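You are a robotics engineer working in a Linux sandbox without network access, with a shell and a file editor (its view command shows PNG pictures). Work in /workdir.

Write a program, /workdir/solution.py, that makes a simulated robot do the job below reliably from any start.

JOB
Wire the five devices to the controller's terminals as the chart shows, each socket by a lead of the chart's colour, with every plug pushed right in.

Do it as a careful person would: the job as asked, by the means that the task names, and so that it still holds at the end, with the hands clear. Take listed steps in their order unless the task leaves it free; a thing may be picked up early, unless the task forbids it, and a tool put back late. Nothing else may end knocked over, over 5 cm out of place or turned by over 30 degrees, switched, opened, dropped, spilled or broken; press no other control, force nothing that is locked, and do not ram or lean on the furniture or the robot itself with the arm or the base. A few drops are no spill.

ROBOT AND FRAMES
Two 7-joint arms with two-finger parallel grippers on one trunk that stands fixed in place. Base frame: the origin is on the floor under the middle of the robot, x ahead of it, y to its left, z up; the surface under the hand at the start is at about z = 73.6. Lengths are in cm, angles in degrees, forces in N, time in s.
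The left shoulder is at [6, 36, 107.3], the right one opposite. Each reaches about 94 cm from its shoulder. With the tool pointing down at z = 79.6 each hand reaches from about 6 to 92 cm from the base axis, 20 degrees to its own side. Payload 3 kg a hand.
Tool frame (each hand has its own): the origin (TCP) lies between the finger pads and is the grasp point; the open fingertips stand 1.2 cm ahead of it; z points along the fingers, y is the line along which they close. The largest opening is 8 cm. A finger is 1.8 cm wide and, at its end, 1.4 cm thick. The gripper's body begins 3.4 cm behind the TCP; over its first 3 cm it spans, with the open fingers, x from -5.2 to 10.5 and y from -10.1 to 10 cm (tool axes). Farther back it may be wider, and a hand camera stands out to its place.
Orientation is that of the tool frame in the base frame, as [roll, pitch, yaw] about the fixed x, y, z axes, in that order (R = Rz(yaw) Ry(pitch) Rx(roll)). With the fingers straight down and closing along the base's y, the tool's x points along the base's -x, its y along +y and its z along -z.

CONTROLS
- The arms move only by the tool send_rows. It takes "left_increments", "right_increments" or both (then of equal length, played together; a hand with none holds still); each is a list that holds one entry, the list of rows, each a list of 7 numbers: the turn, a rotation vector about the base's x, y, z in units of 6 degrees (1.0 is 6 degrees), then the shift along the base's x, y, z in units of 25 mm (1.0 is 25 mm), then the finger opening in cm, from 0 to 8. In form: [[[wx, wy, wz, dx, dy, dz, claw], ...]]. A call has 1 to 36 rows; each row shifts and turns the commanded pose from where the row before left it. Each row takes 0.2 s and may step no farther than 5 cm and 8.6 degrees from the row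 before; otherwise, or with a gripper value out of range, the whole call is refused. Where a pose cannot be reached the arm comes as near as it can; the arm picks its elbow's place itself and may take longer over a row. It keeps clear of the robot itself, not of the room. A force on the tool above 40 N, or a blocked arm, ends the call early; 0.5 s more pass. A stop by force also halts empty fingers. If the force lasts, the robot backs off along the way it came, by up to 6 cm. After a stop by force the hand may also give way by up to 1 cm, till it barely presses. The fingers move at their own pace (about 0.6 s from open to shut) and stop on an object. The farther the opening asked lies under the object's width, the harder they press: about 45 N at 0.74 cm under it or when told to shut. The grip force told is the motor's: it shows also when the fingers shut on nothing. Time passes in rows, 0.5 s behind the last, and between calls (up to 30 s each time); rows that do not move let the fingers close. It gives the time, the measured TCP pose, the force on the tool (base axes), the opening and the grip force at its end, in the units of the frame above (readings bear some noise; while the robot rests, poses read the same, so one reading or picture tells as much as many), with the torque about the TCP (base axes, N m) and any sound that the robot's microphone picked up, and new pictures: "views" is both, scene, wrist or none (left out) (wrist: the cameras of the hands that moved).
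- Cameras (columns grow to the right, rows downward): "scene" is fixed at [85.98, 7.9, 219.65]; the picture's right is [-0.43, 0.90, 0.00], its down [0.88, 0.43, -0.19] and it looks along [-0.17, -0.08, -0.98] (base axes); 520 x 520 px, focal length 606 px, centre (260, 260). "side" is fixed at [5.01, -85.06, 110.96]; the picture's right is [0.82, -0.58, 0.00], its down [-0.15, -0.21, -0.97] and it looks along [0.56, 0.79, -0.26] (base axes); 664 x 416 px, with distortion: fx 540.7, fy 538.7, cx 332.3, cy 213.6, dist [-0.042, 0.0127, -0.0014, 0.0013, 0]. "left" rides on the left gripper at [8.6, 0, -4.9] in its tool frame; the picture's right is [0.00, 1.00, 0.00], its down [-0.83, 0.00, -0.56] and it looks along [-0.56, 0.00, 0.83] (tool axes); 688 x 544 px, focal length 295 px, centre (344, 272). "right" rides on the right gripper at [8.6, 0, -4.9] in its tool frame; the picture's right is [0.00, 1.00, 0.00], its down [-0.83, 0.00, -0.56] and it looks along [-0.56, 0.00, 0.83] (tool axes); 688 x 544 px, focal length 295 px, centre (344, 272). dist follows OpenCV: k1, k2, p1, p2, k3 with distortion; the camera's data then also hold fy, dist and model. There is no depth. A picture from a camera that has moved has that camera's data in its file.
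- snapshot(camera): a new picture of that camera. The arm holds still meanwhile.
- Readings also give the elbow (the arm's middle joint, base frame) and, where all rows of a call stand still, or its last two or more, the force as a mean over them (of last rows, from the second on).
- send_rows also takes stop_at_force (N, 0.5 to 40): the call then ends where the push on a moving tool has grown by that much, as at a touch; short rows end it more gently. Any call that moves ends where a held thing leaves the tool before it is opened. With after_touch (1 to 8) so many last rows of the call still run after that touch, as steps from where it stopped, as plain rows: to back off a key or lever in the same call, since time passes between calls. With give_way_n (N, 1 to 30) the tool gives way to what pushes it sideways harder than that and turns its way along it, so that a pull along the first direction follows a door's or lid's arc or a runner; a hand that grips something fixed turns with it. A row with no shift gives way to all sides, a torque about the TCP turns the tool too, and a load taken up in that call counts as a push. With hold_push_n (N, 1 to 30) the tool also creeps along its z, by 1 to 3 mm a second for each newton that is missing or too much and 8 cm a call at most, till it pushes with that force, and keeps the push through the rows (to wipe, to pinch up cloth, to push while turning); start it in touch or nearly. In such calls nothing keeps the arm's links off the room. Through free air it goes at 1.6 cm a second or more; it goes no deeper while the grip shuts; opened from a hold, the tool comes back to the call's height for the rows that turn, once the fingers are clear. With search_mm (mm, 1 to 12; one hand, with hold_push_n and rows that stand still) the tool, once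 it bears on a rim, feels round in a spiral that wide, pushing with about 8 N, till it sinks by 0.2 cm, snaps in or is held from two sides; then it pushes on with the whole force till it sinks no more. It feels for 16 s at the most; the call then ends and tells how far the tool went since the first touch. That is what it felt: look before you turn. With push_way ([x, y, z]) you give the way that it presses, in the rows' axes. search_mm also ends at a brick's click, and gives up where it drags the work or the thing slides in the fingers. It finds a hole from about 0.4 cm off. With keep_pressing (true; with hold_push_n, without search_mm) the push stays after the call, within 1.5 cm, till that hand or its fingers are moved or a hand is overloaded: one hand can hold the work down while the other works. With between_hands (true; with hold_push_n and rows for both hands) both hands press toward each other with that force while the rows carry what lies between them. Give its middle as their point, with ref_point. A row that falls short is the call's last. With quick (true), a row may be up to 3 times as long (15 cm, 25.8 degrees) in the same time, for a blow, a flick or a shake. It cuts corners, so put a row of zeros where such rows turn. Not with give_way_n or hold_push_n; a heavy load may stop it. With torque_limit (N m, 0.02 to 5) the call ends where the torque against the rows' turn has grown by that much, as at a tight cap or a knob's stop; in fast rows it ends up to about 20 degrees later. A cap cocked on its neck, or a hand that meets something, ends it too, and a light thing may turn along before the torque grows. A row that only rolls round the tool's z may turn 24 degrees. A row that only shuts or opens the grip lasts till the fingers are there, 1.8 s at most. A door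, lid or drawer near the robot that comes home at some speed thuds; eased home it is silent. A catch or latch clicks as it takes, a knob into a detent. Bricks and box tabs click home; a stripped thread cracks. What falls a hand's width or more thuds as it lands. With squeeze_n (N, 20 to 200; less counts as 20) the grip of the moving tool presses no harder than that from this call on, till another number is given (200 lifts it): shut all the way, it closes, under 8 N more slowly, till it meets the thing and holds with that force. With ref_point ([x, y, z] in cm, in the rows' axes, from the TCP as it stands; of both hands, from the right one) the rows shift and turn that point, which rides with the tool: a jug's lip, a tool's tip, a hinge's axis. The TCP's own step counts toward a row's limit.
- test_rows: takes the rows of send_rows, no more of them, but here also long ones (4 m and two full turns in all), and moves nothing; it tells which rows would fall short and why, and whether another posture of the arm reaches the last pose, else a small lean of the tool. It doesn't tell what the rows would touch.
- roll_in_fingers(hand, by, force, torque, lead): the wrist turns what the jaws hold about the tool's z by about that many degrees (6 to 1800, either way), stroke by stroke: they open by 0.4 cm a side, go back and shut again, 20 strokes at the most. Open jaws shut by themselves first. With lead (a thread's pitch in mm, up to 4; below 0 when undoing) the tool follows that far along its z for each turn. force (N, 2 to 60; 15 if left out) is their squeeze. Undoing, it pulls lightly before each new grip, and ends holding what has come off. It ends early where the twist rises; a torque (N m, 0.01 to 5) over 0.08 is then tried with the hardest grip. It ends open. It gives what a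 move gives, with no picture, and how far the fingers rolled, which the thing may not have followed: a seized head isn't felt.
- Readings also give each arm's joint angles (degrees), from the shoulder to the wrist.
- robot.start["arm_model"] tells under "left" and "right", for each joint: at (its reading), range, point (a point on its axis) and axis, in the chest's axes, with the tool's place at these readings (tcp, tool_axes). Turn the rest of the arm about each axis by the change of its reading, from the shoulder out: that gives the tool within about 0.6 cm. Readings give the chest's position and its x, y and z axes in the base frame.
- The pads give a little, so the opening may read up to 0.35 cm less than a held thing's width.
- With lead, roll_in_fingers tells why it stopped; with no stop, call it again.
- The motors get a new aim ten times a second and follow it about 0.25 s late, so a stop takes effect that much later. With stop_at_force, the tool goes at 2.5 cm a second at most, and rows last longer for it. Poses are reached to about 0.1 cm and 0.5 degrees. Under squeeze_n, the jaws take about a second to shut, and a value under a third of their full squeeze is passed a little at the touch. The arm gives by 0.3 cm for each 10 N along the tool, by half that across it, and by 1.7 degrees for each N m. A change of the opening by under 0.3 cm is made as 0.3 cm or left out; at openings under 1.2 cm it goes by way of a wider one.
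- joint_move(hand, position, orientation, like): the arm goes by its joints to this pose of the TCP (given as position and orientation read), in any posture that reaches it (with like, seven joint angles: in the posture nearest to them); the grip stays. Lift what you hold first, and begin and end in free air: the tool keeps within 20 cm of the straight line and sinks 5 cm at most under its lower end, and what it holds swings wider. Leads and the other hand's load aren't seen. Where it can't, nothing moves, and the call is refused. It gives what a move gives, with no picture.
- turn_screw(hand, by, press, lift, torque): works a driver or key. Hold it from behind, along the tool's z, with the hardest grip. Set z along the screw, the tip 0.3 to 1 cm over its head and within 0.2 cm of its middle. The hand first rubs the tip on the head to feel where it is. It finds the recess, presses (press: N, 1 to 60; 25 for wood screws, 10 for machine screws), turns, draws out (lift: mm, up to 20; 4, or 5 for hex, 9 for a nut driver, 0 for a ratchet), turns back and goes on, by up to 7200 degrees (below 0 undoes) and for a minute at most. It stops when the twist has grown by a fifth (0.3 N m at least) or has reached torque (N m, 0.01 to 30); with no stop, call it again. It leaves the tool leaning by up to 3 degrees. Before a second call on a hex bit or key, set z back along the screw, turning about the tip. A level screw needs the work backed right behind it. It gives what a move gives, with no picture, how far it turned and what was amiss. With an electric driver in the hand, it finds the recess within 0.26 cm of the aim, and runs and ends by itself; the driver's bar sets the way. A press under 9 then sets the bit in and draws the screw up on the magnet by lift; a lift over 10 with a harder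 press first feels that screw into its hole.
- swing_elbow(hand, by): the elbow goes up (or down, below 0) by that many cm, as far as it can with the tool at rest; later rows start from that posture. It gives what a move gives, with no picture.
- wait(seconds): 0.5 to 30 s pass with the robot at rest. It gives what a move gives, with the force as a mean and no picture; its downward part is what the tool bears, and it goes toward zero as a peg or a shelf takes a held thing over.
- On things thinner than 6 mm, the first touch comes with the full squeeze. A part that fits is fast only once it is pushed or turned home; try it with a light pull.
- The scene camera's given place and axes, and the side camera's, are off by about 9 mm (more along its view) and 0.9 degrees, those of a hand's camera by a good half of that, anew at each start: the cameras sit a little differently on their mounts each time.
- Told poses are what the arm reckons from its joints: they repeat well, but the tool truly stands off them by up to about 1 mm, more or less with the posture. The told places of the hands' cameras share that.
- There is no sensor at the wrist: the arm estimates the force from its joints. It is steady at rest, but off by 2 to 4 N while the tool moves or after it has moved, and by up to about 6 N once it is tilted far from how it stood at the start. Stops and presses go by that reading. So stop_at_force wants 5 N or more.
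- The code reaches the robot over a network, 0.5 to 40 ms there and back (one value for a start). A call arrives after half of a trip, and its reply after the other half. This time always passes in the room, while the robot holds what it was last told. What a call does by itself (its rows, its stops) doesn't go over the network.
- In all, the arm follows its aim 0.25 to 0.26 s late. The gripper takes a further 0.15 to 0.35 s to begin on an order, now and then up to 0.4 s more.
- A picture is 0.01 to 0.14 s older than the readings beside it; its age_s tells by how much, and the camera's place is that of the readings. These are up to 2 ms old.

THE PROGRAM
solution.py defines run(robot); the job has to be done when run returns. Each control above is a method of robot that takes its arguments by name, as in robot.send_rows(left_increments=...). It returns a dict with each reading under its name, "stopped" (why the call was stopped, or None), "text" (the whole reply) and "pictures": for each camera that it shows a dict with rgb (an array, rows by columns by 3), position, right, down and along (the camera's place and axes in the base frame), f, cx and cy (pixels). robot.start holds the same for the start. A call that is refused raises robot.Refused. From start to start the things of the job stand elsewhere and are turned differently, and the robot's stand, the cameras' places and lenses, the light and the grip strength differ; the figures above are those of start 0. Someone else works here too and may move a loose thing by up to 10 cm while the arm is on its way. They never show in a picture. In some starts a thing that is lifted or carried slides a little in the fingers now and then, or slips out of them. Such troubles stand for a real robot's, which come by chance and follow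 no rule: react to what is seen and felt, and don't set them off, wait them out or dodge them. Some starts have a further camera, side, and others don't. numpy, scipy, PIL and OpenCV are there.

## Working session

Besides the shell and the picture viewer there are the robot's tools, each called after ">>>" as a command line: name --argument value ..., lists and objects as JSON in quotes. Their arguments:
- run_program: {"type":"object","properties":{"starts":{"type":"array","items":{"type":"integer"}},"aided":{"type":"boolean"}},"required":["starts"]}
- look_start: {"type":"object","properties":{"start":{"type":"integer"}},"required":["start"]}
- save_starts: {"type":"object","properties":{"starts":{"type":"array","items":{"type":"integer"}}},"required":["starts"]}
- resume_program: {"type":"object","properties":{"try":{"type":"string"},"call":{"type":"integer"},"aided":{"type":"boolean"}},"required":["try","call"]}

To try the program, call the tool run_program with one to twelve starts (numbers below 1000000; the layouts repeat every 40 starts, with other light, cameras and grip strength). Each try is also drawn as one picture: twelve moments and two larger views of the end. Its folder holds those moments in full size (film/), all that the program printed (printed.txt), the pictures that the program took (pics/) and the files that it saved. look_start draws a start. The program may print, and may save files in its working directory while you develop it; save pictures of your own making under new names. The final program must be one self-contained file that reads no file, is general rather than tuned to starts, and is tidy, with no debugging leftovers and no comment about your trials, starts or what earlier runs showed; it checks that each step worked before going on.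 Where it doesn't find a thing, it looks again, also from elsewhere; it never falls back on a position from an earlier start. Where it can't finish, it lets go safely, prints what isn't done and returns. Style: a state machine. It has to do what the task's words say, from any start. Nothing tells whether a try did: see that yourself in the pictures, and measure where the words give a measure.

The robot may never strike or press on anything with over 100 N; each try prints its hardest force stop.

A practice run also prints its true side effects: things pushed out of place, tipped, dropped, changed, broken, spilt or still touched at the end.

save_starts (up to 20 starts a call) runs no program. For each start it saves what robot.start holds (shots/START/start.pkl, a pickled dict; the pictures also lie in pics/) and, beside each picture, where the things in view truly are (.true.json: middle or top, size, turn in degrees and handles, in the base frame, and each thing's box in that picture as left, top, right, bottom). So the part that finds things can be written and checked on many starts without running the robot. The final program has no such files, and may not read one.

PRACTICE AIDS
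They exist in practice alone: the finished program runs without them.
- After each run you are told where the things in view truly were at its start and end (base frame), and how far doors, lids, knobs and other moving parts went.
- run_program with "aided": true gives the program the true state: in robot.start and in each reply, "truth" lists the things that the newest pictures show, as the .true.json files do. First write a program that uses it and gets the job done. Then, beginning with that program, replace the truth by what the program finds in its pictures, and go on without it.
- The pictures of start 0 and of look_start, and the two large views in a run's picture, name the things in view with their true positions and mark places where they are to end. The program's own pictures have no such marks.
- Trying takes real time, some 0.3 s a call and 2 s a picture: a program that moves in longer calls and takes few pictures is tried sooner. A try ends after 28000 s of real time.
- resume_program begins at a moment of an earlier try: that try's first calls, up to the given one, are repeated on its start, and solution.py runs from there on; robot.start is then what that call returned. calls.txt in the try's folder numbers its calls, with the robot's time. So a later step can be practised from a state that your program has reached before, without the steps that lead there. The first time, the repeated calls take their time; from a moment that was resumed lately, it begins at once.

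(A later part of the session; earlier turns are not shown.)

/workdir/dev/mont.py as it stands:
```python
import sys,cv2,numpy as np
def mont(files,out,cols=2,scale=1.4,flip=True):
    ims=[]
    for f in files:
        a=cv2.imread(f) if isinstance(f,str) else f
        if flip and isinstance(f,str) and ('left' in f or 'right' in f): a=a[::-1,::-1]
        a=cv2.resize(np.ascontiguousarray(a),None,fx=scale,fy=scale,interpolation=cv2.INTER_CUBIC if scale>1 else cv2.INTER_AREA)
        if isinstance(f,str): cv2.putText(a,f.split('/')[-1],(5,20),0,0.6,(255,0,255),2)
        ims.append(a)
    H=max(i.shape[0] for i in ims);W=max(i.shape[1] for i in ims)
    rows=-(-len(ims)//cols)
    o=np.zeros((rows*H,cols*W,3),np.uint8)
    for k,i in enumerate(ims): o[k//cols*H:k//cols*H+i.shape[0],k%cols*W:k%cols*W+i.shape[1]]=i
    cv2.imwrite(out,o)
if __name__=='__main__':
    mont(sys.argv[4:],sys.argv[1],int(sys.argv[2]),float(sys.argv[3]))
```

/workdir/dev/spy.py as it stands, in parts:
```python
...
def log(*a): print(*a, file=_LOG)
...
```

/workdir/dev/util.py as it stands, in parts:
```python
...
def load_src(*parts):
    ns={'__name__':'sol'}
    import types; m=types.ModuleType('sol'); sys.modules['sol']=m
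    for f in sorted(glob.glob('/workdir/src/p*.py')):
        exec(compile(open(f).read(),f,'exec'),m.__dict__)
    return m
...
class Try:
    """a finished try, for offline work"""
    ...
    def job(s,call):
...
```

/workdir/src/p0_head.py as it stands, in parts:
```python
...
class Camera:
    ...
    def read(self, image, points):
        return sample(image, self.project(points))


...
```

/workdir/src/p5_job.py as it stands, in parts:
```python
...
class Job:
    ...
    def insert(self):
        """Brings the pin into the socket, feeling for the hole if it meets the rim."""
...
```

```bash
cd /workdir && cat dev/build.py dev/spy.py dev/x_run.py dev/ed.py dev/util.py dev/why.py; echo ------; cat tmp/x1.py; ls dev runs
```

```text
"""build.py [final] [limit=N] [resume=runs/X:call]"""
import sys,glob,base64,zlib,pickle
s=''.join(open(f).read() for f in sorted(glob.glob('/workdir/src/p*.py')))
a=dict(x.split('=') if '=' in x else (x,1) for x in sys.argv[1:])
if 'final' not in a:
    s+=open('/workdir/dev/spy.py').read()+open('/workdir/dev/x_run.py').read()
    if 'limit' in a: s+='LIMIT = %s\n'%a['limit']
    if 'resume' in a:
        d,n=a['resume'].split(':'); st=pickle.load(open('%s/state_%03d.pkl'%(d,int(n)),'rb')); st['clutter']=st['clutter'][::5]
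        s+='RESUME = (%d, %r)\n'%(int(n),base64.b64encode(zlib.compress(pickle.dumps(st))).decode())
    if 'extra' in a: s+=open(a['extra']).read()
open('/workdir/solution.py','w').write(s); compile(s,'s','exec')


# ---- practice-only logging
import pickle, time, copy, traceback
np.set_printoptions(suppress=True, precision=2, linewidth=200)
_LOG = open('log.txt', 'w', buffering=1) if __name__ != 'solution' or True else None
_T0 = time.time()
def log(*a): print(*a, file=_LOG)
class Spy:
    def __init__(s, robot): s._r = robot; s.start = robot.start; s.Refused = robot.Refused; s.n = 0; s.job = None
    def __getattr__(s, name):
        def call(**k):
            s.n += 1
            r = getattr(s._r, name)(**k)
            with open('replies.pkl', 'ab') as f:
                pickle.dump((s.n, name, k, {**r, 'pictures': {c: {a: b for a, b in p.items() if a != 'rgb'} for c, p in r.get('pictures', {}).items()}}), f)
            if name == 'snapshot': log('  %d snap %s' % (s.n, k['camera']))
            elif name == 'test_rows':
                if 'every row' not in r['text']: log('  %d test' % s.n, list(k)[0][:1], r['text'][:170].replace('\n', ' | '))
            else:
                hands = [h for h in HANDS if h + '_increments' in k or k.get('hand') == h]
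                b = s.job.bench; o = []
                for h in hands:
                    p, a = b.from_base(np.array(r[h + '_position']), Rotation.from_euler('xyz', r[h + '_orientation'], degrees=True).as_matrix())
                    q = s.job.rig.as_pose(h, p, a)
                    o.append('%s%s y%.0f t%.1f F%s w%.2f' % (h[0], p, q.yaw, q.tilt, (np.array(r[h + '_force']) @ b.axes).round().astype(int), r[h + '_width']))
                extra = [l for l in r['text'].split('\n') if l.strip() and not l.startswith(('left_', 'right_', 'chest', 'clock', 'left joints', 'right joints')) and l != r['stopped']]
                log('  %d %.1f/%d' % (s.n, r['clock'], time.time() - _T0), *o, ('STOP ' + re.sub(r'stopped in row \d+ .\w+ hand.: |; the commanded pose.*|the force on the tool changed by as much as was ', '', r['stopped'])[:130]) if r['stopped'] else '', ' | '.join(e[:110] for e in extra))
            return r
        return call
_fit = fit_plug
def fit_plug(sights, guess, spread, *a):
    p, c = _fit(sights, guess, spread, *a)
    if spread is not LYING_SPREAD:
        log('   FIT', COLOUR_NAMES[p.colour], p.middle, 'y%.1f p%.1f' % (p.yaw, p.pitch), 'd', (p.middle - guess.middle) @ facing(guess.yaw), 'dy%.1f dp%.1f' % (p.yaw - guess.yaw, p.pitch - guess.pitch), np.array([s.agreement(p) for s in sights]).ravel(), 'c%.0f' % c)
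    return p, c
def _name(s): return 'DT'[s[0]] + str(s[1]) if s else '-'
def _dump(j, n):
    b = j.bench
    pickle.dump(dict(values=b.values, grey=b.grey, solids=[s.corners for s in b.solids], order=j.order, mates=j.mates, seats={k: vars(v) for k, v in j.seats.items()},
        seated=j.seated, tries=j.tries, clutter=j.clutter.astype('f4'), opening=j.rig.opening, yaw=j.rig.yaw), open('state_%03d.pkl' % n, 'wb'))
def _load(j, d):
    b = j.bench; b.values = d['values']; b.grey = d['grey']; b.solids = [Solid(c) for c in d['solids']]
    j.seats = {k: Plug(**v) for k, v in d['seats'].items()}
    for k in 'order mates seated'.split(): setattr(j, k, d[k])
    j.clutter = d['clutter'].astype(float); j.rig.opening = d['opening']; j.rig.yaw = d['yaw']
RESUME = None
LIMIT = None
def run(robot):
    spy = Spy(robot); j = spy.job = Job(spy); state = State.LOCATE
    if RESUME:
        import base64, zlib
        _load(j, pickle.loads(zlib.decompress(base64.b64decode(RESUME[1])))); state = State.CHOOSE; spy.n = RESUME[0]
    chosen = 0
    try:
        while state is not State.DONE:
            if state is State.CHOOSE:
                _dump(j, spy.n); chosen += 1
                if LIMIT and chosen > LIMIT: state = State.FINISH
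            g = j.grip
            log('==', state.name, _name(j.socket), 'try', j.tries[j.socket], *(('%s cost %.2f' % (g.hand, g.cost), g.pose.place, 'y%.0f t%.0f' % (g.pose.yaw, g.pose.tilt), COLOUR_NAMES[g.colour], g.pull) if state in (State.GRASP, State.TUG, State.CARRY) else ()),
                *(('off', j.hold.offset, 'lean %.1f skew %.1f' % (j.hold.lean, j.hold.skew)) if state in (State.ALIGN, State.INSERT) else ()),
                *(('short %.2f' % j.shortfall(),) if state in (State.RELEASE, State.PRESS, State.PUSH_FROM_BEHIND) else ()))
            state = j.step(state)
    except Exception:
        log(traceback.format_exc()); raise
    print('tries', {_name(s): n for s, n in j.tries.items() if n > 1}, 'sounds', j.rig.sounds, 'clock', j.rig.reply['clock'])
import re
def sub(f,a,b):
    f='/workdir/'+f; s=open(f).read(); assert s.count(a)==1,(f,s.count(a),a); open(f,'w').write(s.replace(a,b))
def put(f,name,new):
    """replace a def (top-level or method) by new text"""
    f='/workdir/'+f; L=open(f).read().split('\n')
    k=[i for i,l in enumerate(L) if re.match(r'\s*(def|class) %s\b'%name,l)]
    ind=len(new)-len(new.lstrip(' '))
    if new: k=[i for i in k if len(L[i])-len(L[i].lstrip())==ind]
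    assert len(k)==1,(name,k); i=k[0]; ind=len(L[i])-len(L[i].lstrip()); j=i+1
    while j<len(L) and (not L[j].strip() or len(L[j])-len(L[j].lstrip())>ind): j+=1
    if new:
        while not L[j-1].strip(): j-=1
    L[i:j]=new.rstrip('\n').split('\n') if new else []
    open(f,'w').write('\n'.join(L).rstrip('\n')+'\n')
import json,glob,cv2,numpy as np,sys,os
sys.path.insert(0,'/workdir/dev')
from mont import mont
def load_src(*parts):
    ns={'__name__':'sol'}
    import types; m=types.ModuleType('sol'); sys.modules['sol']=m
    for f in sorted(glob.glob('/workdir/src/p*.py')):
        exec(compile(open(f).read(),f,'exec'),m.__dict__)
    return m
def pic(f):
    d=json.load(open(f[:-4]+'.json')); d['rgb']=cv2.imread(f)[...,::-1]; return d
import pickle
def survey_data(S,pat='runs/008*'):
    for d in sorted(glob.glob('/workdir/'+pat)):
        b=S.Bench(); b.values=pickle.load(open(d+'/bench.pkl','rb'))
        yield int(d.split('start')[1]),b,{h:[S.Camera.of(pic(f)) for f in sorted(glob.glob(f'{d}/pics/*_{h}.png'))[1:]] for h in S.HANDS}
CAX=np.array([[0,1,0],[-.829,0,-.559],[-.559,0,.829]]).T
def tool_of(S,told):
    st=tool_of.__dict__.setdefault('st',pickle.load(open('/workdir/shots/0/start.pkl','rb')))
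    c0=S.Camera.of(st['pictures']['left']); T=S.DOWN
    cp=(c0.position-st['left_position'])@T; ax=T.T@c0.axes
    R=told.axes@ax.T
    return told.position-R@cp,R
def sight(S,b,h,told):
    p,R=b.from_base(*tool_of(S,told)); return S.Sight(b,h,told,p+R@S.FINGER_CORNER)
PAL=np.array([[0,0,255],[0,255,255],[0,255,0],[255,80,0]])
def draw(S,s,plugs=(),k=2,mask=False,lines=()):
    im=np.ascontiguousarray(s.camera.rgb[...,::-1])
    if mask: im=np.clip(im*.3+np.einsum('chw,cd->hwd',s.cover,PAL)*.7,0,255).astype('u1')
    im=cv2.resize(im,None,fx=k,fy=k,interpolation=cv2.INTER_CUBIC)
    I=lambda q:np.round(((np.asarray(q)+.5)*k-.5)*8).astype('i4')
    for p in plugs:
        for hl in p.hulls(s.camera): cv2.polylines(im,[I(hl)],True,(255,255,255),1,cv2.LINE_AA,3)
        cv2.polylines(im,[I(s.camera.project(p.point([0,-1.6])))],False,(255,0,255),1,cv2.LINE_AA,3)
    for l in lines: cv2.polylines(im,[I(s.camera.project(l))],False,(255,255,255),1,cv2.LINE_AA,3)
    return np.ascontiguousarray(im[::-1,::-1])
def benches(S):
    D=pickle.load(open('/workdir/tmp/d008.pkl','rb'))
    for n,b,V in survey_data(S):
        b.values,b.grey,place=D[n]; b.outline_unit(); b.solids.append(S.chart_stand(place)); yield n,b,V
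from v import rundir,snaps
class Try:
    """a finished try, for offline work"""
    def __init__(s,S,r):
        s.S=S; s.d=rundir(r); s.snaps=snaps(s.d); s.rep={}; s.log=open(s.d+'/log.txt').read()
        with open(s.d+'/replies.pkl','rb') as f:
            while True:
                try: n,name,k,rep=pickle.load(f); s.rep[n]=(name,k,rep)
                except EOFError: break
        s.states=sorted(int(f.split('_')[-1][:-4]) for f in glob.glob(s.d+'/state_*.pkl'))
    def job(s,call):
        S=s.S; n=max([k for k in s.states if k<=call] or s.states[:1]); d=pickle.load(open(s.d+'/state_%03d.pkl'%n,'rb'))
        k=max(k for k in s.rep if k<=call and 'left_position' in s.rep[k][2])
        class R:
            start={**pickle.load(open('/workdir/shots/0/start.pkl','rb')),**s.rep[k][2]}
            def snapshot(self,camera): return {'pictures':{camera:pic(s.snaps[call])}}
        j=S.Job(R()); b=j.bench; b.values=d['values']; b.grey=d['grey']; b.solids=[S.Solid(c) for c in d['solids']]
        j.seats={k:S.Plug(**v) for k,v in d['seats'].items()}
        for k in 'order mates seated'.split(): setattr(j,k,d[k])
        return j
    def hand(s,call): return s.rep[call][1]['camera']
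    def calls(s,state):
        import re
        for m in re.finditer(r'== %s ([DT])(\d)([^\n]*)\n(?:  [^\n]*\n)*?  (\d+) snap'%state,s.log): yield ('DT'.index(m[1]),int(m[2])),int(m[4]),m[3]
"""why.py run:call:socket ..."""
import sys; sys.path.insert(0,'/workdir/dev')
from util import *
np.set_printoptions(suppress=True,precision=1,linewidth=200)
S=load_src(); ims=[]
for a in sys.argv[1:]:
    r,c,so=a.split(':'); T=Try(S,r); c=min(k for k in T.snaps if k>=int(c)); j=T.job(c); j.socket=('DT'.index(so[0]),int(so[1]))
    j.clutter=pickle.load(open(T.d+'/state_%03d.pkl'%max(k for k in T.states if k<=c),'rb'))['clutter'].astype(float)
    sc=j.look(T.hand(c)); print(a,'plugs',[(p.middle[:2],round(p.yaw)) for p in sc.plugs if p.colour==j.seat.colour])
    if j.anchor:
        po=sc.pair_off(j.seat.colour,[j.anchor]); p,course=po[j.anchor]; leads=[S.Lead(j.seat.colour,course,p,None,course)]
    else: leads=j.loose_leads(sc,j.seat.colour)
    for l in leads:
        g=sorted(S.plug_grips(j.rig,sc,l.plug,j.holds()),key=lambda g:g.cost) if l.plug else []
        t=sorted(S.tugs(j.rig,sc,l,j.clutter,j.hands(),[]),key=lambda g:g.cost) if not j.anchor else []
        print('  lead',len(l.points),l.plug and l.plug.middle[:2],l.partner and l.partner.middle[:2],'grips',[(x.hand[0],round(float(x.cost),1)) for x in g[:3]],'tugs',[(x.hand[0],round(float(x.cost),1),x.pose.place[:2],x.pull[:2]) for x in t[:1]])
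    ims.append(draw(S,sc.sight,sc.plugs,1,True,[l.course for l in leads if l.course is not None])[100:])
mont(ims,'/workdir/tmp/m.png',2,1)
------

def push2(j, most, gap, wig, stallmax=5, servo=0.5, gain=0.7):
    rig, hand = j.rig, j.hand
    line, stalls = rig.pose(hand), 0
    rig.sounds.discard('snap')
    while "snap" not in rig.sounds and stalls < stallmax and j.shortfall() > gap + 0.05:
        before, force, pose, aim = j.shortfall(), rig.force(hand), rig.pose(hand), rig.commanded(hand)
        step = gain * force / 30 + servo * (line.place - pose.place)
        step[0] = min((most + force[0]) / 40, 0.3, before - gap + 0.05)
        goal = Pose(aim.place + step, aim.yaw + servo*(line.yaw - pose.yaw), aim.tilt + servo*(line.tilt - pose.tilt))
        wiggle = [goal.shifted(wig*heading(90, a)) for a in range(0, 360, 60)] if wig else []
        rig.move(hand, *wiggle, goal, speed=1.5)
        stalls += before - j.shortfall() < 0.04
    rig.move(hand, rig.pose(hand))

def run(robot):
    import base64, zlib
    spy = Spy(robot); j = spy.job = Job(spy)
    _load(j, pickle.loads(zlib.decompress(base64.b64decode(RESUME[1]))))
    rig = j.rig; hand = HAND; j.socket = SOCKET; rig.opening[hand] = 0.0; rig.yaw[hand] = 0.0
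    j.grip = Grip(0, hand, rig.pose(hand), 2.0, 0, j.seat)
    j.hold = Hold(rig.pose(hand), j.seat); j.hold.offset = np.array(OFF); j.hold.lean = LEAN; j.hold.skew = 0.0
    for v in VARIANTS:
        log('#####', v)
        rig.move(hand, j.short_of_home(PIN_LENGTH + 0.25), speed=SLOW, settle=1)
        log(j.insert())
        log('## push')
        if v == 'A': push2(j, 32, -0.2, 0.0)
        if v == 'B': push2(j, 32, -0.2, 0.2)
        if v == 'C': rig.stay(hand, 2, hold_push_n=25.0, search_mm=2, push_way=j.bench.axes[:, 0].tolist())
        if v == 'G': rig.stay(hand, 15, hold_push_n=25.0, give_way_n=2, push_way=j.bench.axes[:, 0].tolist())
        if v in 'DE':
            j.push = lambda most, gap: push2(j, 32, gap, 0.2 * (v == 'E'))
            log(j.push_from_behind()); del j.push
            j.unplug()
        else:
            log('## out')
            rig.move(hand, j.stand_off(), speed=1.5, settle=1)
        rig.move(hand, j.stand_off(), speed=3, settle=1)
        log(j.see_hold(), j.hold.offset, j.hold.lean)
        rig.move(hand, j.short_of_home(PIN_LENGTH + 0.8), speed=SLOW, settle=1)
dev:
base0.py
build.py
ed.py
held_data.py
ins.py
j.py
l.py
mont.py
ortho0.py
pu.py
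replay.py
s.py
spy.py
t_a.py
t_bench.py
t_cal.py
t_chart.py
t_col.py
t_geo.py
t_held.py
t_held2.py
t_held3.py
t_ortho.py
t_plug.py
t_prof.py
t_tug.py
tri0.py
util.py
v.py
why.py
x_run.py
x_survey.py
x_touch.py

runs:
003_start0
004_start0
005_start0
006_start0
006_start40
006_start80
007_start0
007_start1
007_start10
007_start13
007_start14
007_start2
007_start20
007_start23
007_start5
007_start6
007_start8
007_start9
008_start10
008_start17
008_start20
008_start23
008_start3
008_start40
008_start6
008_start8
009_start17
009_start40
010_start5
011_start0
011_start3
011_start8
012_start0
012_start3
012_start8
013_start0
013_start13
013_start3
013_start8
014_start1
014_start10
014_start13
014_start2
014_start20
014_start23
014_start3
014_start4
014_start5
014_start6
014_start7
014_start8
015_start10
```

```bash
cd /workdir && cat dev/s.py dev/l.py dev/j.py dev/v.py; grep -h -o "STOP .*\|[|] .*" runs/014_*/log.txt | sed 's/[0-9.-]\+/N/g' | sort | uniq -c | sort -rn | head -40
```

```text
"""s.py run... : one line for each attempt"""
import sys,re,glob
sys.path.insert(0,'/workdir/dev')
from v import rundir
bad='-b' in sys.argv
for r in [a for a in sys.argv[1:] if a[0]!='-']:
  for d in ([rundir(r)] if '.' in r else sorted(glob.glob('/workdir/runs/%03d_*'%int(r)))):
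    print('#',d.split('/')[-1]); t=open(d+'/log.txt').read()
    for part in t.split('== CHOOSE')[1:]:
        o=[];name=''
        for l in part.split('\n')[1:]:
            if l.startswith('=='):
                w=l.split(); name=name or w[2]+'/'+w[4]; o.append(w[1][:3]+(w[5][0]+w[7][:-3] if w[1] in('GRASP','TUG') else ''))
            elif ' snap ' in l and 'heard' not in l: o.append(l.split()[0])
            else:
                for k,v in (('left the tool','SLIP'),('heard: snap','*'),('pop','POP'),('thud','THUD'),('it sank','srch'),(' test ','t'),('Traceback','CRASH'),('passed its limit','FORCE'),('blocked','BLOCK'),('NOTE','NOTE'),('out of reach','FAR')):
                    if k in l: o.append(v+(l.split()[0] if v.isupper() and v!='NOTE' else ''))
        s=' '.join(o)
        if not bad or not re.fullmatch(r'(CLE[ \d]+)?FIN[ \dt]+GRA\S+[ \d]+CAR[ \d]+ALI[ \d]+INS( srch)? PRE( PUS)? \* REL',s) or '*' not in s: print(' ',name,s)
"""l.py run a-b ... : log lines"""
import sys,re
sys.path.insert(0,'/workdir/dev')
from v import rundir
r=None
for a in sys.argv[1:]:
    if '-' not in a: r=a; continue
    lo,hi=map(int,a.split('-')); n=0; print('#',r)
    for l in open(rundir(r)+'/log.txt'):
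        m=re.match(r'  (\d+) ',l)
        if m: n=int(m.group(1))
        if lo<=n<=hi and not re.match(r'  \d+ snap',l) and not l.startswith('== CHOOSE'): print(re.sub(r' +',' ',re.sub(r'/\d+ |\|? stops so far.*',' ',l)).strip()[:260])
"""j.py run a-b: joints"""
import sys; sys.path.insert(0,'/workdir/dev')
from util import *
import re
np.set_printoptions(suppress=True,precision=0,linewidth=200)
S=load_src()
for a in sys.argv[1:]:
    if '-' not in a: T=Try(S,a); j=T.job(100); print('#',a,j.bench.values[:4]); continue
    lo,hi=map(int,a.split('-'))
    for n in range(lo,hi+1):
        if n not in T.rep: continue
        name,k,r=T.rep[n]
        if name in('snapshot','test_rows'): continue
        for h in S.HANDS:
            if h+'_increments' in k or k.get('hand')==h:
                j.rig.reply=r; p=j.rig.pose(h)
                print(n,h[0],p.place,'y%.0f t%.0f'%(p.yaw,p.tilt),np.array(r[h+'_joint angles']).round().astype(int),'el',np.array(r[h+'_elbow']).round().astype(int),' '.join(l[:150] for l in r['text'].split('\n') if 'reach' in l or 'limit' in l))
"""v.py run cols scale [crop=x0,y0,x1,y1] call... (call may be run:call) -> tmp/m.png"""
import sys,glob,re,os,cv2,numpy as np
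sys.path.insert(0,'/workdir/dev')
from mont import mont
def rundir(r):
    a,b=r.split('.'); return glob.glob('/workdir/runs/%03d_*start%s'%(int(a),b))[0]
def snaps(d):
    calls=[int(m) for m in re.findall(r'^  (\d+) snap',open(d+'/log.txt').read(),re.M)]
    fs=sorted([f for f in glob.glob(d+'/pics/*.png') if int(os.path.basename(f).split('_')[0])>0],key=lambda f:int(os.path.basename(f).split('_')[0]))
    return dict(zip(calls[::-1],fs[::-1]))
if __name__=='__main__':
    if os.path.exists('/workdir/tmp/m.png'): os.remove('/workdir/tmp/m.png')
    r=sys.argv[1]; ims=[]; crop=None; k=float(sys.argv[3])
    for c in sys.argv[4:]:
        if c.startswith('crop='): crop=[int(x) for x in c[5:].split(',')] if c[5:] else None; continue
        if ':' in c: r,c=c.split(':')
        sn=snaps(rundir(r)); c=str(min(k for k in sn if k>=int(c))); f=sn[int(c)]; a=cv2.imread(f)
        if 'left' in f or 'right' in f: a=a[::-1,::-1]
        if crop: a=a[crop[1]:crop[3],crop[0]:crop[2]]
        a=cv2.resize(np.ascontiguousarray(a),None,fx=k,fy=k,interpolation=cv2.INTER_CUBIC if k>1 else cv2.INTER_AREA)
        cv2.putText(a,r+':'+c,(3,14),0,0.5,(255,0,255),2); ims.append(a)
    mont(ims,'/workdir/tmp/m.png',int(sys.argv[2]),1)
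    167 | stops so far: N, the hardest at N N
     80 STOP asked 
     27 STOP it sank and bears again, or is held from two sides the left tool went since the first touch: [N, N, N]
     22 STOP asked stops so far: N, the hardest at N N
     16 STOP it sank and bears again, or is held from two sides the right tool went since the first touch: [N, N, N]
     13 STOP the force on the tool passed its limit at N N (the readings are from after the stop) stops so far: N, the hardest at N N
      8 STOP the held thing left the tool stops so far: N, the hardest at N N
      8 STOP the held thing left the tool 
      7 STOP it sank and bears again, or is held from two sides the right tool went since the first touch: [N, N, N] | stops so far: N, the hardest at N N
      7 STOP it sank and bears again, or is held from two sides the left tool went since the first touch: [N, N, N] | stops so far: N, the hardest at N N
      4 STOP it sank and bears again, or is held from two sides the left tool went since the first touch: [N, N, N] | heard: snap
      2 STOP the held thing left the tool heard: thud | stops so far: N, the hardest at N N
      2 STOP the held thing left the tool heard: thud
      1 | the right wrist leant on something, up to N N | stops so far: N, the hardest at N N
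      1 STOP it sank and bears again, or is held from two sides the right tool went since the first touch: [N, N, N] | heard: snap | stops so far: N, the hardest at N N
      1 STOP it sank and bears again, or is held from two sides the right tool went since the first touch: [N, N, N] | heard: snap
      1 STOP it sank and bears again, or is held from two sides the left tool went since the first touch: [N, N, N] | heard: snap | stops so far: N, the hardest at N N
```

```bash
cd /workdir && for s in 8 23 4 6; do echo "--- $s"; grep -n -B12 "Traceback" runs/014_start$s/log.txt | cut -c1-260 | tail -9; tail -3 runs/014_start$s/log.txt | cut -c1-250; done; python3 - <<'E'
import pickle
st=pickle.load(open('/workdir/shots/0/start.pkl','rb'))
for h in ('left','right'):
    m=st['arm_model'][h]
    for k,v in m.items(): print(h,k,v)
E
```

```text
--- 8
1185-  1006 904.6/1361 l[ 6.75 23.6   1.41] y-116 t14.6 F[ 1 -2  6] w1.94  stops so far: 3, the hardest at 55 N
1186-  1007 905.7/1362 l[ 6.64 23.65  1.4 ] y-116 t14.6 F[ 2 -1  5] w1.10  stops so far: 3, the hardest at 55 N
1187-== CARRY D4 try 3 left cost 0.74 [ 6.64 23.61  1.29] y-116 t15 red None
1188-  1008 913.6/1376 l[-11.01 -13.81  35.86] y30 t0.1 F[1 5 0] w1.10  the right wrist leant on something, up to 6 N | stops so far: 3, the hardest at 55 N
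1189-  1009 914.5/1378 l[-10.83 -11.85  32.64] y30 t0.1 F[3 0 0] w1.10  left hand out of reach, approached as far as the arm can: row 2 (row 2: the arm would meet the other arm; shor | the right wrist leant on something, up to 5 N | stops so far: 3, the hardes
1190-== SET_DOWN D4 try 3
1191-  1010 915.2/1380 l[-10.83 -11.83  32.63] y30 t0.1 F[3 0 0] w1.10  left hand out of reach, approached as far as the arm can: row 1 (row 1: the arm would meet the other arm; shor | stops so far: 3, the hardest at 55 N
1192-  1011 915.9/1381 l[-10.82 -11.86  32.53] y30 t0.1 F[ 2 -1  0] w1.10  left hand out of reach, approached as far as the arm can: row 1 (row 1: the arm would meet the other arm; shor | stops so far: 3, the hardest at 55 N
1193:Traceback (most recent call last):
Refused: row 1 steps farther than a row can; nothing moved

--- 23
951-  690 1071.8/1832 l[-7.18 26.74  8.35] y-69 t14.8 F[0 2 1] w2.79  stops so far: 1, the hardest at 40 N
952-  691 snap left
953-   FIT green [-6.92 26.    0.63] y-68.6 p0.5 d [ 0.   -0.02  0.01] dy-0.0 dp0.5 [1.   0.   0.99 0.  ] c10
954-  692 1073.7/1834 l[-7.2  26.77  3.47] y-69 t15.3 F[-2  2  0] w2.79  stops so far: 1, the hardest at 40 N
955-  693 1075.2/1835 l[-7.2  26.66  1.48] y-69 t15.3 F[-2  1  4] w2.77  stops so far: 1, the hardest at 40 N
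956-  694 1076.5/1836 l[-7.18 26.68  1.48] y-69 t15.3 F[-1  2  5] w1.14  stops so far: 1, the hardest at 40 N
957-== CARRY D8 try 2 left cost 2.14 [-7.21 26.72  1.29] y-69 t15 green None
958-  695 1084.2/1848 l[-20.94 -15.24  35.94] y28 t0.1 F[-1  3 -1] w1.14  left hand out of reach, approached as far as the arm can: row 33 (row 33: the arm would meet the other arm; sh | stops so far: 1, the hardest at 40 N
959:Traceback (most recent call last):
Refused: row 1 steps farther than a row can; nothing moved

--- 4
1091-  804 1247.4/2207 l[-3.42 28.76  8.25] y-91 t15.3 F[ 0  0 -1] w1.96  stops so far: 1, the hardest at 40 N
1092-  805 snap left
1093-   FIT green [-3.4  28.1   0.64] y-91.1 p-0.6 d [0.01 0.01 0.05] dy-0.0 dp-0.6 [0.99 0.   1.   0.  ] c9
1094-  806 1249.3/2210 l[-3.37 28.64  3.49] y-91 t14.8 F[-1  0  0] w1.96  stops so far: 1, the hardest at 40 N
1095-  807 1250.8/2211 l[-3.39 28.64  1.42] y-91 t15.0 F[-2  0  3] w1.96  stops so far: 1, the hardest at 40 N
1096-  808 1252.1/2212 l[-3.4  28.65  1.44] y-91 t14.9 F[-2  0  4] w1.10  stops so far: 1, the hardest at 40 N
1097-== CARRY D8 try 2 left cost 1.25 [-3.39 28.62  1.29] y-91 t15 green None
1098-  809 1260.9/2230 l[-15.68  -7.16  35.9 ] y6 t0.3 F[0 0 0] w1.10  left hand out of reach, approached as far as the arm can: row 32 (row 32: the arm would meet the other arm; sh | stops so far: 1, the hardest at 40 N
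1099:Traceback (most recent call last):
Refused: row 1 steps farther than a row can; nothing moved

--- 6
263-  188 307.2/466 l[ 4.76 26.92  8.24] y-55 t-0.0 F[1 0 0] w2.77  stops so far: 1, the hardest at 40 N
264-  189 snap left
265-   FIT blue [ 4.82 26.63  0.64] y-55.7 p0.1 d [ 0.08 -0.05  0.05] dy-0.4 dp-0.1 [0.97 0.   0.99 0.  ] c12
266-  190 309.2/468 l[ 4.57 26.89  3.38] y-56 t0.1 F[1 0 0] w1.97  stops so far: 1, the hardest at 40 N
267-  191 311.5/469 l[ 4.6  26.95  1.25] y-56 t-0.2 F[-1 -3  3] w2.02  stops so far: 1, the hardest at 40 N
268-  192 312.6/471 l[ 4.55 27.06  1.26] y-56 t-0.1 F[-1 -1  4] w1.11  stops so far: 1, the hardest at 40 N
269-== CARRY D3 try 1 left cost 1.25 [ 4.59 26.97  1.23] y-56 t-0 blue None
270-  193 319.2/482 l[-11.59   3.12  35.86] y3 t-0.2 F[1 0 1] w1.11  left hand out of reach, approached as far as the arm can: row 29 (row 29: the arm would meet the other arm; sh | stops so far: 1, the hardest at 40 N
271:Traceback (most recent call last):
Refused: row 1 steps farther than a row can; nothing moved

left at [16.07, -1.48, 6.23, 118.06, 0.17, 63.43, 22.22]
left range [[-164.0, 164.0], [-99.0, 99.0], [-164.0, 164.0], [6.0, 174.0], [-164.0, 164.0], [-33.0, 179.0], [-209.0, 119.0]]
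left point [[6.0, 36.0, 0.0], [6.0, 36.0, 0.0], [5.21, 36.23, 31.59], [12.84, 33.1, 31.8], [48.04, 18.7, 21.99], [48.04, 18.7, 21.99], [56.19, 15.37, 11.29]]
left axis [[0.0, 0.0, -1.0], [0.2768, 0.9609, 0.0], [0.0249, -0.0072, -0.9997], [0.3793, 0.9253, 0.0028], [-0.8279, 0.3381, 0.4475], [0.3781, 0.9258, 0.0002], [0.0001, -0.0002, 1.0]]
left slides [False, False, False, False, False, False, False]
left tcp [56.19, 15.37, 1.29]
left tool_axes [[-1.0, 0.0, 0.0001], [0.0, 1.0, 0.0002], [-0.0001, 0.0002, -1.0]]
right at [0.31, -11.55, 3.97, 130.7, 0.92, 60.82, 3.74]
right range [[-164.0, 164.0], [-99.0, 99.0], [-164.0, 164.0], [6.0, 174.0], [-164.0, 164.0], [-33.0, 179.0], [-209.0, 119.0]]
right point [[6.0, -36.0, 0.0], [6.0, -36.0, 0.0], [-0.33, -36.03, 30.96], [7.73, -35.42, 32.61], [45.19, -32.83, 21.09], [45.19, -32.83, 21.09], [53.97, -32.25, 10.39]]
right axis [[0.0, 0.0, 1.0], [-0.0054, 1.0, 0.0], [-0.2003, -0.0011, 0.9797], [-0.0732, 0.9972, -0.0139], [0.8713, 0.0572, -0.4874], [-0.0654, 0.9979, 0.0001], [0.0002, 0.0001, -1.0]]
right slides [False, False, False, False, False, False, False]
right tcp [53.98, -32.25, 0.39]
right tool_axes [[-1.0, -0.0002, -0.0002], [-0.0002, 1.0, 0.0001], [0.0002, 0.0001, -1.0]]
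```

```bash
cd /workdir && cat > tmp/j2.py <<'E'
import sys; sys.path.insert(0,'/workdir/dev')
from util import *
np.set_printoptions(suppress=True,precision=0,linewidth=200)
S=load_src()
for r,n in (('14.8',1009),('14.23',695),('14.4',809),('14.6',193)):
    T=Try(S,r); j=T.job(100); name,k,rep=T.rep[n]; j.rig.reply=rep
    print('#',r,j.bench.values[:4],[l for l in rep['text'].split('\n') if 'reach' in l])
    for h in S.HANDS:
        print('  ',h,np.array(rep[h+'_position']),np.array(rep[h+'_joint angles']),'el',np.array(rep[h+'_elbow']))
# posture stats at park poses
for r in (8,13,20,23,10,3,1,2,4,5,6,7):
    T=Try(S,'14.%d'%r); j=T.job(100)
    for h in S.HANDS:
        q=np.array([rep[h+'_joint angles'] for _,_,rep in T.rep.values() if h+'_joint angles' in rep])
        print(r,h[0],j.bench.values[:4],'min',q.min(0),'max',q.max(0))
E
python3 tmp/j2.py
```

```text
# 14.8 [ 56. -16.  73.  -9.] ['left hand out of reach, approached as far as the arm can: row 2 (row 2: the arm would meet the other arm; short by 0.9 cm and 0.0 degrees)']
   left [ 43. -26. 106.] [-90. -42. 133.  70.  30.  79.  66.] el [ 12.  11. 127.]
   right [ 38. -31.  82.] [ 85. -55. -98. 162. -86.  55.   1.] el [ 12. -63. 124.]
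# 14.23 [ 63. -16.  73. -11.] ['left hand out of reach, approached as far as the arm can: row 33 (row 33: the arm would meet the other arm; short by 0.9 cm and 2.0 degrees)']
   left [ 40. -27. 109.] [-103.  -32.  158.   72.   12.   78.   73.] el [ 14.  14. 130.]
   right [ 43. -65.  99.] [-107.  -18.   68.  138.   22.   51.  -43.] el [ 15. -32. 138.]
# 14.4 [59. -8. 75. -3.] ['left hand out of reach, approached as far as the arm can: row 32 (row 32: the arm would meet the other arm; short by 1.8 cm and 3.0 degrees)']
   left [ 43. -14. 111.] [ -7.  30.  74.  96. -30.  76.  76.] el [ 25.  30. 133.]
   right [ 46. -59. 101.] [-115.  -53.   76.  135.   54.   73.  -67.] el [ 23. -18. 128.]
# 14.6 [54. -8. 73. 10.] ['left hand out of reach, approached as far as the arm can: row 29 (row 29: the arm would meet the other arm; short by 1.0 cm and 2.0 degrees)']
   left [ 42.  -7. 109.] [-86.  -1. 136. 115.   1.  64.  62.] el [ 11.  29. 139.]
   right [ 53. -61.  99.] [-127.  -63.   84.  123.   63.   80.  -79.] el [ 29. -19. 123.]
8 l [ 56. -16.  73.  -9.] min [-130.  -65.    7.   58.  -57.   10. -177.] max [ 24.  41. 154. 166.  75.  99.  81.]
8 r [ 56. -16.  73.  -9.] min [ -46.  -57. -131.  129.  -86.    4.  -68.] max [119.   7.  47. 173.   9.  67.  87.]
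13 l [71.  7. 75.  5.] min [-150.  -86.   -1.   55.  -85.   11. -174.] max [ 27.  64. 140. 166.  95. 109. 108.]
13 r [71.  7. 75.  5.] min [ -50.  -33.  -64.   59.  -57.    7. -103.] max [ 88.  69.  52. 166.  62.  97. 119.]
20 l [60. 24. 74. 14.] min [-148.  -84.    0.   93.  -64.    8. -209.] max [ 10.  12. 164. 174. 107. 111.  77.]
20 r [60. 24. 74. 14.] min [ -49.  -32.    1.   56.  -58.   18. -102.] max [ 36.  78.  58. 166.  -3.  93. 106.]
23 l [ 63. -16.  73. -11.] min [-122.  -73.    7.   52.  -78.   18. -113.] max [ 24.  79. 158. 166.  75. 100.  98.]
23 r [ 63. -16.  73. -11.] min [-145.  -51.  -20.   84.  -86.   -3. -150.] max [ 41.  53. 158. 166.  79.  77. 119.]
10 l [ 60. -15.  75. -14.] min [-120.  -87.    2.   24.  -64.   16. -101.] max [ 29.  80. 140. 166.  89. 107. 109.]
10 r [ 60. -15.  75. -14.] min [-152.  -36.  -47.   85.  -54.   -5. -134.] max [ 44.  53. 164. 171.  83.  73. 120.]
3 l [61.  8. 74.  6.] min [-145.  -85.   22.   71.  -59.    9. -138.] max [ 12.  41. 147. 166. 110. 109.  83.]
3 r [61.  8. 74.  6.] min [-126.  -62.    9.   54.  -82.    1. -124.] max [ 31.  78. 155. 166.  76.  90. 112.]
1 l [56.  2. 73. 10.] min [-133.  -35. -115.   86. -158.  -29. -126.] max [106.  82. 114. 171.  22.  93. 119.]
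1 r [56.  2. 73. 10.] min [-141.  -83.    8.   60.  -57.   -5. -175.] max [ 22.  32. 143. 166. 104. 102.  75.]
2 l [68.  7. 74.  5.] min [-147.  -84.   19.   69.  -61.   13. -118.] max [ 14.  43. 147. 166.  96. 106.  81.]
2 r [68.  7. 74.  5.] min [-134.  -72.    2.   57.  -42.   15. -165.] max [ 36.  66. 140. 166.  85.  97. 100.]
4 l [59. -8. 75. -3.] min [-116.  -57.    2.   68.  -78.    9.  -82.] max [ 39.  66. 149. 166.  55.  94. 113.]
4 r [59. -8. 75. -3.] min [-115.  -74.  -12.   88.  -66.   -6. -138.] max [ 24.  54. 112. 166.  98.  97. 119.]
5 l [55. -2. 75.  6.] min [-144.  -84.  -13.   69.  -82.    6. -156.] max [ 49.  58. 147. 167.  92. 107. 113.]
5 r [55. -2. 75.  6.] min [-134.  -46.   -5.   88.  -71.   -1. -149.] max [ 22.  65. 164. 169.  97.  77. 119.]
6 l [54. -8. 73. 10.] min [-117.  -48.   -0.   91.  -62.   -0.  -67.] max [ 32.  29. 146. 168.  64.  85. 108.]
6 r [54. -8. 73. 10.] min [-127.  -83.   -3.  103.  -63.   -2. -165.] max [ 17.  26. 126. 168. 101.  82.  70.]
7 l [59. -2. 75. -3.] min [-139.  -84.   17.   60.  -58.   10. -130.] max [ 15.  39. 147. 166.  98. 106.  82.]
7 r [59. -2. 75. -3.] min [-141.  -41. -164.   96.  -56.  -12. -142.] max [150.  46. 145. 166.  82.  80. 120.]
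```

```bash
cd /workdir && for d in runs/014_*; do grep -B3 -A1 "passed its limit" $d/log.txt | grep -v "snap \|FIT" | sed -E 's/ +/ /g; s/\/[0-9]+ / /; s/the force on the tool passed its limit at/LIMIT/; s/\(the readings are from after the stop\)//; s/stops so far.*//' | cut -c1-130 | sed "s/^/${d#runs/014_start} /"; done
```

```text
1  225 363.0 l[-5.15 19.1 3.38] y-61 t-0.0 F[1 3 1] w2.29 
1  226 364.5 l[-5.11 19.09 1.28] y-61 t-0.0 F[0 4 6] w2.29 
1  227 365.5 l[-5.25 18.92 1.31] y-61 t-0.1 F[0 2 1] w1.29 STOP LIMIT 40 N  
1  228 366.4 l[-5.08 19.02 1.32] y-61 t-0.1 F[1 2 2] w2.00 
13  1942 3218.3 r[-16.27 -7.48 3.33] y41 t-0.0 F[-1 2 1] w1.56 
13  1943 3219.9 r[-16.3 -7.36 1.16] y41 t-0.0 F[2 2 3] w1.56 
13  1944 3221.2 r[-16.3 -7.36 1.16] y41 t-0.0 F[2 2 2] w0.30 
13  1945 3224.5 r[-14.22 -2.93 2.82] y39 t0.3 F[ 3 -3 -1] w0.27 STOP LIMIT 40 N  
13  1946 3226.5 r[-14.17 -3. 2.78] y39 t0.3 F[-1 1 0] w1.98 
2  148 218.0 l[-2.05 12.9 5.75] y0 t0.3 F[0 0 0] w1.98 
2  149 219.5 l[-1.97 12.74 3.65] y0 t-0.3 F[ 0 -1 2] w1.98 
2  150 225.3 l[-1.99 12.76 3.6 ] y-0 t-0.3 F[-2 -2 2] w1.22 
2  151 228.6 l[-5.08 12.78 4.18] y0 t0.7 F[-34 2 6] w0.68 STOP LIMIT 58 N  
2 == CARRY D1 try 1 left cost 0.00 [-1.99 12.85 3.58] y0 t0 yellow None
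2  152 231.6 l[-3.77 13.98 19.9 ] y1 t0.8 F[ 7 4 -11] w0.19 STOP LIMIT 51 N  
2  153 234.3 l[-3.63 14.19 19.72] y1 t0.8 F[ 1 -1 1] w1.98 
2 --
2  180 276.2 l[-13.33 17.68 3.35] y-24 t0.2 F[0 1 1] w1.71 
2  181 277.8 l[-13.23 17.75 1.28] y-24 t-0.0 F[1 1 0] w1.71 
2  182 279.1 l[-13.23 17.75 1.28] y-24 t-0.0 F[1 1 0] w0.30 
2  183 282.1 l[-11.81 20.86 3.01] y-25 t0.2 F[ 7 -6 0] w0.30 STOP LIMIT 46 N  
2  184 284.7 l[-11.64 20.67 3.09] y-25 t0.1 F[1 0 0] w2.01 
20  557 881.9 l[-11.19 19.44 3.33] y-22 t-0.2 F[ 0 -2 1] w1.43 
20  558 883.5 l[-11.22 19.45 1.3 ] y-22 t-0.1 F[-1 -3 4] w1.43 
20  559 884.8 l[-11.21 19.54 1.31] y-22 t-0.1 F[0 0 4] w0.00 
20  560 886.0 l[-11.3 19.36 1.31] y-22 t-0.1 F[ 1 -2 1] w1.99 STOP LIMIT 40 N  
20  561 887.5 l[-11.34 19.36 8.32] y-22 t-0.0 F[ 0 -2 -2] w1.99 
23  152 240.7 r[-13.61 -9.44 3.5 ] y96 t14.3 F[-2 -1 1] w2.05 
23  153 242.4 r[-13.59 -9.38 1.39] y96 t14.3 F[-1 -2 2] w2.05 STOP LIMIT 40 N  
23  154 243.7 r[-13.6 -9.38 1.4 ] y96 t14.3 F[-1 -1 0] w1.14 
4  363 588.8 l[-11.79 0.08 3.49] y-59 t6.8 F[ 0 0 -1] w2.80 
4  364 590.6 l[-11.83 -0.07 1.32] y-59 t7.2 F[0 0 1] w2.80 STOP LIMIT 40 N  
4  365 592.0 l[-11.84 -0.07 1.33] y-59 t7.2 F[0 0 1] w1.08 
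5  143 217.5 r[-21.52 -14.58 3.45] y91 t14.2 F[0 0 1] w1.99 
5  144 219.1 r[-21.54 -14.72 1.39] y91 t14.4 F[ 1 -2 4] w2.01 
5  145 220.1 r[-21.61 -14.67 1.39] y91 t14.6 F[2 1 2] w1.18 STOP LIMIT 81 N  
5 == CARRY D2 try 1 right cost 0.54 [-21.5 -14.61 1.29] y91 t14 green None
6  26 33.2 l[-11.41 18.27 8.19] y-19 t-0.0 F[ 0 -1 0] w2.16 
6  28 35.0 l[-11.78 18.21 3.38] y-17 t-0.3 F[ 1 0 -1] w1.87 
6  29 36.8 l[-11.77 18.19 1.27] y-17 t0.1 F[ 1 -1 -1] w1.87 STOP LIMIT 40 N  
6  30 38.1 l[-11.77 18.2 1.27] y-17 t0.1 F[ 1 -1 -1] w0.25 
8  834 759.4 l[-1.93 5.2 3.6 ] y-0 t-0.0 F[-1 -5 4] w1.20 
8  835 763.5 l[-5.75 6.06 4.54] y1 t1.1 F[23 7 16] w1.20 heard: pop
8 == CARRY D3 try 2 left cost 0.00 [-1.91 5.3 3.45] y0 t0 blue None
8  836 765.5 l[-6.24 6.58 18. ] y1 t0.3 F[ 0 -3 -1] w1.10 STOP LIMIT 48 N  
8 == SET_DOWN D3 try 2
8 --
8  948 854.0 l[-12.37 11.4 3.41] y-18 t0.1 F[2 0 0] w2.02 
8  949 855.5 l[-12.24 11.37 1.22] y-18 t0.1 F[2 1 1] w2.02 
8  950 856.9 l[-12.24 11.37 1.22] y-18 t0.1 F[2 1 1] w0.26 
8  951 859.9 l[-11.04 14.27 3.39] y-19 t1.2 F[ 8 -8 2] w0.26 STOP LIMIT 48 N  
8  952 862.4 l[-10.87 14.04 3.5 ] y-19 t1.2 F[1 0 0] w1.97 
8 --
8  962 874.0 l[-10.2 13.98 3.41] y-24 t-0.3 F[ 3 -1 -1] w1.75 
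8  963 875.5 l[-10.06 13.98 1.21] y-24 t0.2 F[1 1 1] w1.78 
8  964 876.8 l[-10.05 13.97 1.21] y-24 t0.2 F[1 1 0] w0.29 
8  965 879.7 l[-9.49 15.54 3.13] y-26 t0.7 F[ 5 -10 0] w0.26 STOP LIMIT 55 N  
8  966 882.0 l[-9.42 15.23 3.18] y-26 t0.7 F[2 1 0] w1.97 
```

```bash
cd /workdir && cat > tmp/t1.py <<'E'
import re,glob,numpy as np
# z and Fz after the descent for TUG and GRASP
for st in ('TUG','GRASP'):
  for d in sorted(glob.glob('/workdir/runs/014_*')):
    t=open(d+'/log.txt').read(); o=[]
    for part in t.split('== ')[1:]:
        if not part.startswith(st): continue
        L=part.split(' snap ')[-1].split('\n')
        R=[re.search(r'\[([^\]]*)\] y\S+ t(\S+) F\[([^\]]*)\] w(\S+)(.*)',l) for l in L]; R=[r for r in R if r]
        if len(R)<3: continue
        f=lambda r:(float(r[1].split()[2]),int(r[3].split()[2]))
        z0,f0=f(R[0]); z1,f1=f(R[1]); z2,f2=f(R[2])
        o.append('%.2f/%d%s/%s'%(z1,f1-f0,'S' if 'STOP' in R[1][5] else '',R[2][4]) if abs(float(R[1][2]))<3 else '')
    print(st,d[23:],' '.join([x for x in o if x][:9]))
E
python3 tmp/t1.py
```

```text
TUG 1 1.23/2/0.22 1.28/5/1.29 1.30/0S/0.22
TUG 10 1.30/2/0.25 1.28/3/0.25 1.30/1/0.25 1.28/2/0.25 1.26/1/0.23
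TUG 13 1.30/1/0.27 1.26/1/0.27 1.24/1/0.30 1.26/2/0.30 1.27/5/0.27 1.26/0/0.30 1.24/0/0.30 1.24/0/0.30 1.24/-1/0.27
TUG 2 1.28/1/0.00 1.26/2/0.00 1.28/-1/0.30 1.24/1/0.27 1.28/1/0.27
TUG 20 1.33/5/0.23 1.30/3/0.25 1.29/4/0.21 1.24/4/0.21 1.25/0/0.25 1.30/3/0.00 1.24/1/0.21
TUG 23 1.29/3/0.23 1.27/1/0.21 1.27/1/0.21 1.24/3/0.23 1.27/2/0.21
TUG 3 1.25/3/0.28
TUG 4 1.21/1/0.24 1.21/2/0.24 1.23/1S/0.24 1.22/1/0.26 1.21/2/0.28 1.22/1/0.26
TUG 5 1.26/2/0.27 1.23/3/0.27 1.20/1/0.27 1.34/1/0.25
TUG 6 1.27/0S/0.25 1.24/3/0.27
TUG 7 1.26/-1/0.22 1.25/-1/0.22 1.24/1/0.24 1.24/0/0.25 1.25/0/0.21
TUG 8 1.30/0/0.29 1.24/1/0.29 1.23/2/0.29 1.24/1/0.29 1.22/0/0.29 1.22/1/0.26 1.21/2/0.29
GRASP 1 1.28/2/1.15 1.29/4/1.15 1.27/0/1.15 1.29/3/1.15 1.27/1/1.15 1.28/0/1.15 1.27/-1/1.15 1.23/1/1.15 1.25/1/1.15
GRASP 10 1.35/0/1.15 1.26/1/1.15 1.28/0/1.15 1.28/4/1.15 1.27/1S/1.15 1.32/-1/1.15 1.29/0/1.15 1.28/2/1.15 1.28/1/1.15
GRASP 13 1.32/0/1.10 1.28/2/1.10 1.26/2/1.10 1.29/2/1.10 1.28/3/1.10 1.67/5/1.14 1.30/1/1.10 1.29/2/1.10 1.64/3/1.10
GRASP 2 1.26/2/1.14 1.25/1/1.14 1.26/1/1.14 1.33/1/1.14 1.26/0/1.14 1.27/1/1.14 1.25/1/1.14 1.29/1/1.14 1.25/0/1.14
GRASP 20 1.30/2/1.13 1.36/0S/1.11 4.39/0/2.81 1.27/1/1.13 1.32/2/1.11 1.31/1S/1.13 1.26/-1/1.13 1.33/1/1.11 1.32/1/1.13
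GRASP 23 1.28/2/1.16 1.28/1/1.16 1.26/2/1.12 1.31/2/1.16 1.25/1/1.16 1.24/1/1.16 1.27/3/1.12 1.30/1/1.12 1.25/3/1.16
GRASP 3 1.26/0/1.21 1.24/1/1.21 1.64/2/1.18 1.23/3/1.18 1.32/-1/1.21 1.29/0/1.21 1.29/1/1.21 1.24/0/1.21 1.24/1/1.18
GRASP 4 1.23/-1/1.08 1.26/0/1.08 1.26/0/1.10 1.27/-1/1.08 1.24/1/1.10 1.23/2/1.10 1.21/2/1.08 1.23/1/1.10 1.30/0/1.10
GRASP 5 1.24/1/1.20 1.23/1/1.18 1.22/4/1.20 1.25/-1/1.18 1.24/2/1.20 1.20/1/1.18 1.36/-2/1.18 1.87/4/1.20 1.20/-1/1.18
GRASP 6 1.26/2/1.09 1.31/0/1.07 1.27/1/1.09 1.29/0/1.09 1.24/0/1.07 1.25/3/1.11
GRASP 7 1.32/0/1.13 1.23/1/1.13 1.27/-1/1.13 1.28/-1/1.11 1.23/2/1.13 1.31/-1/1.13 1.27/2/1.13 1.25/3/1.11 1.24/1/1.13
GRASP 8 1.28/1/1.08 1.26/-1/1.10 1.22/-1/1.10 1.28/1/1.10 1.31/-3/1.10 1.21/-1/1.10 1.24/-1/1.08
```

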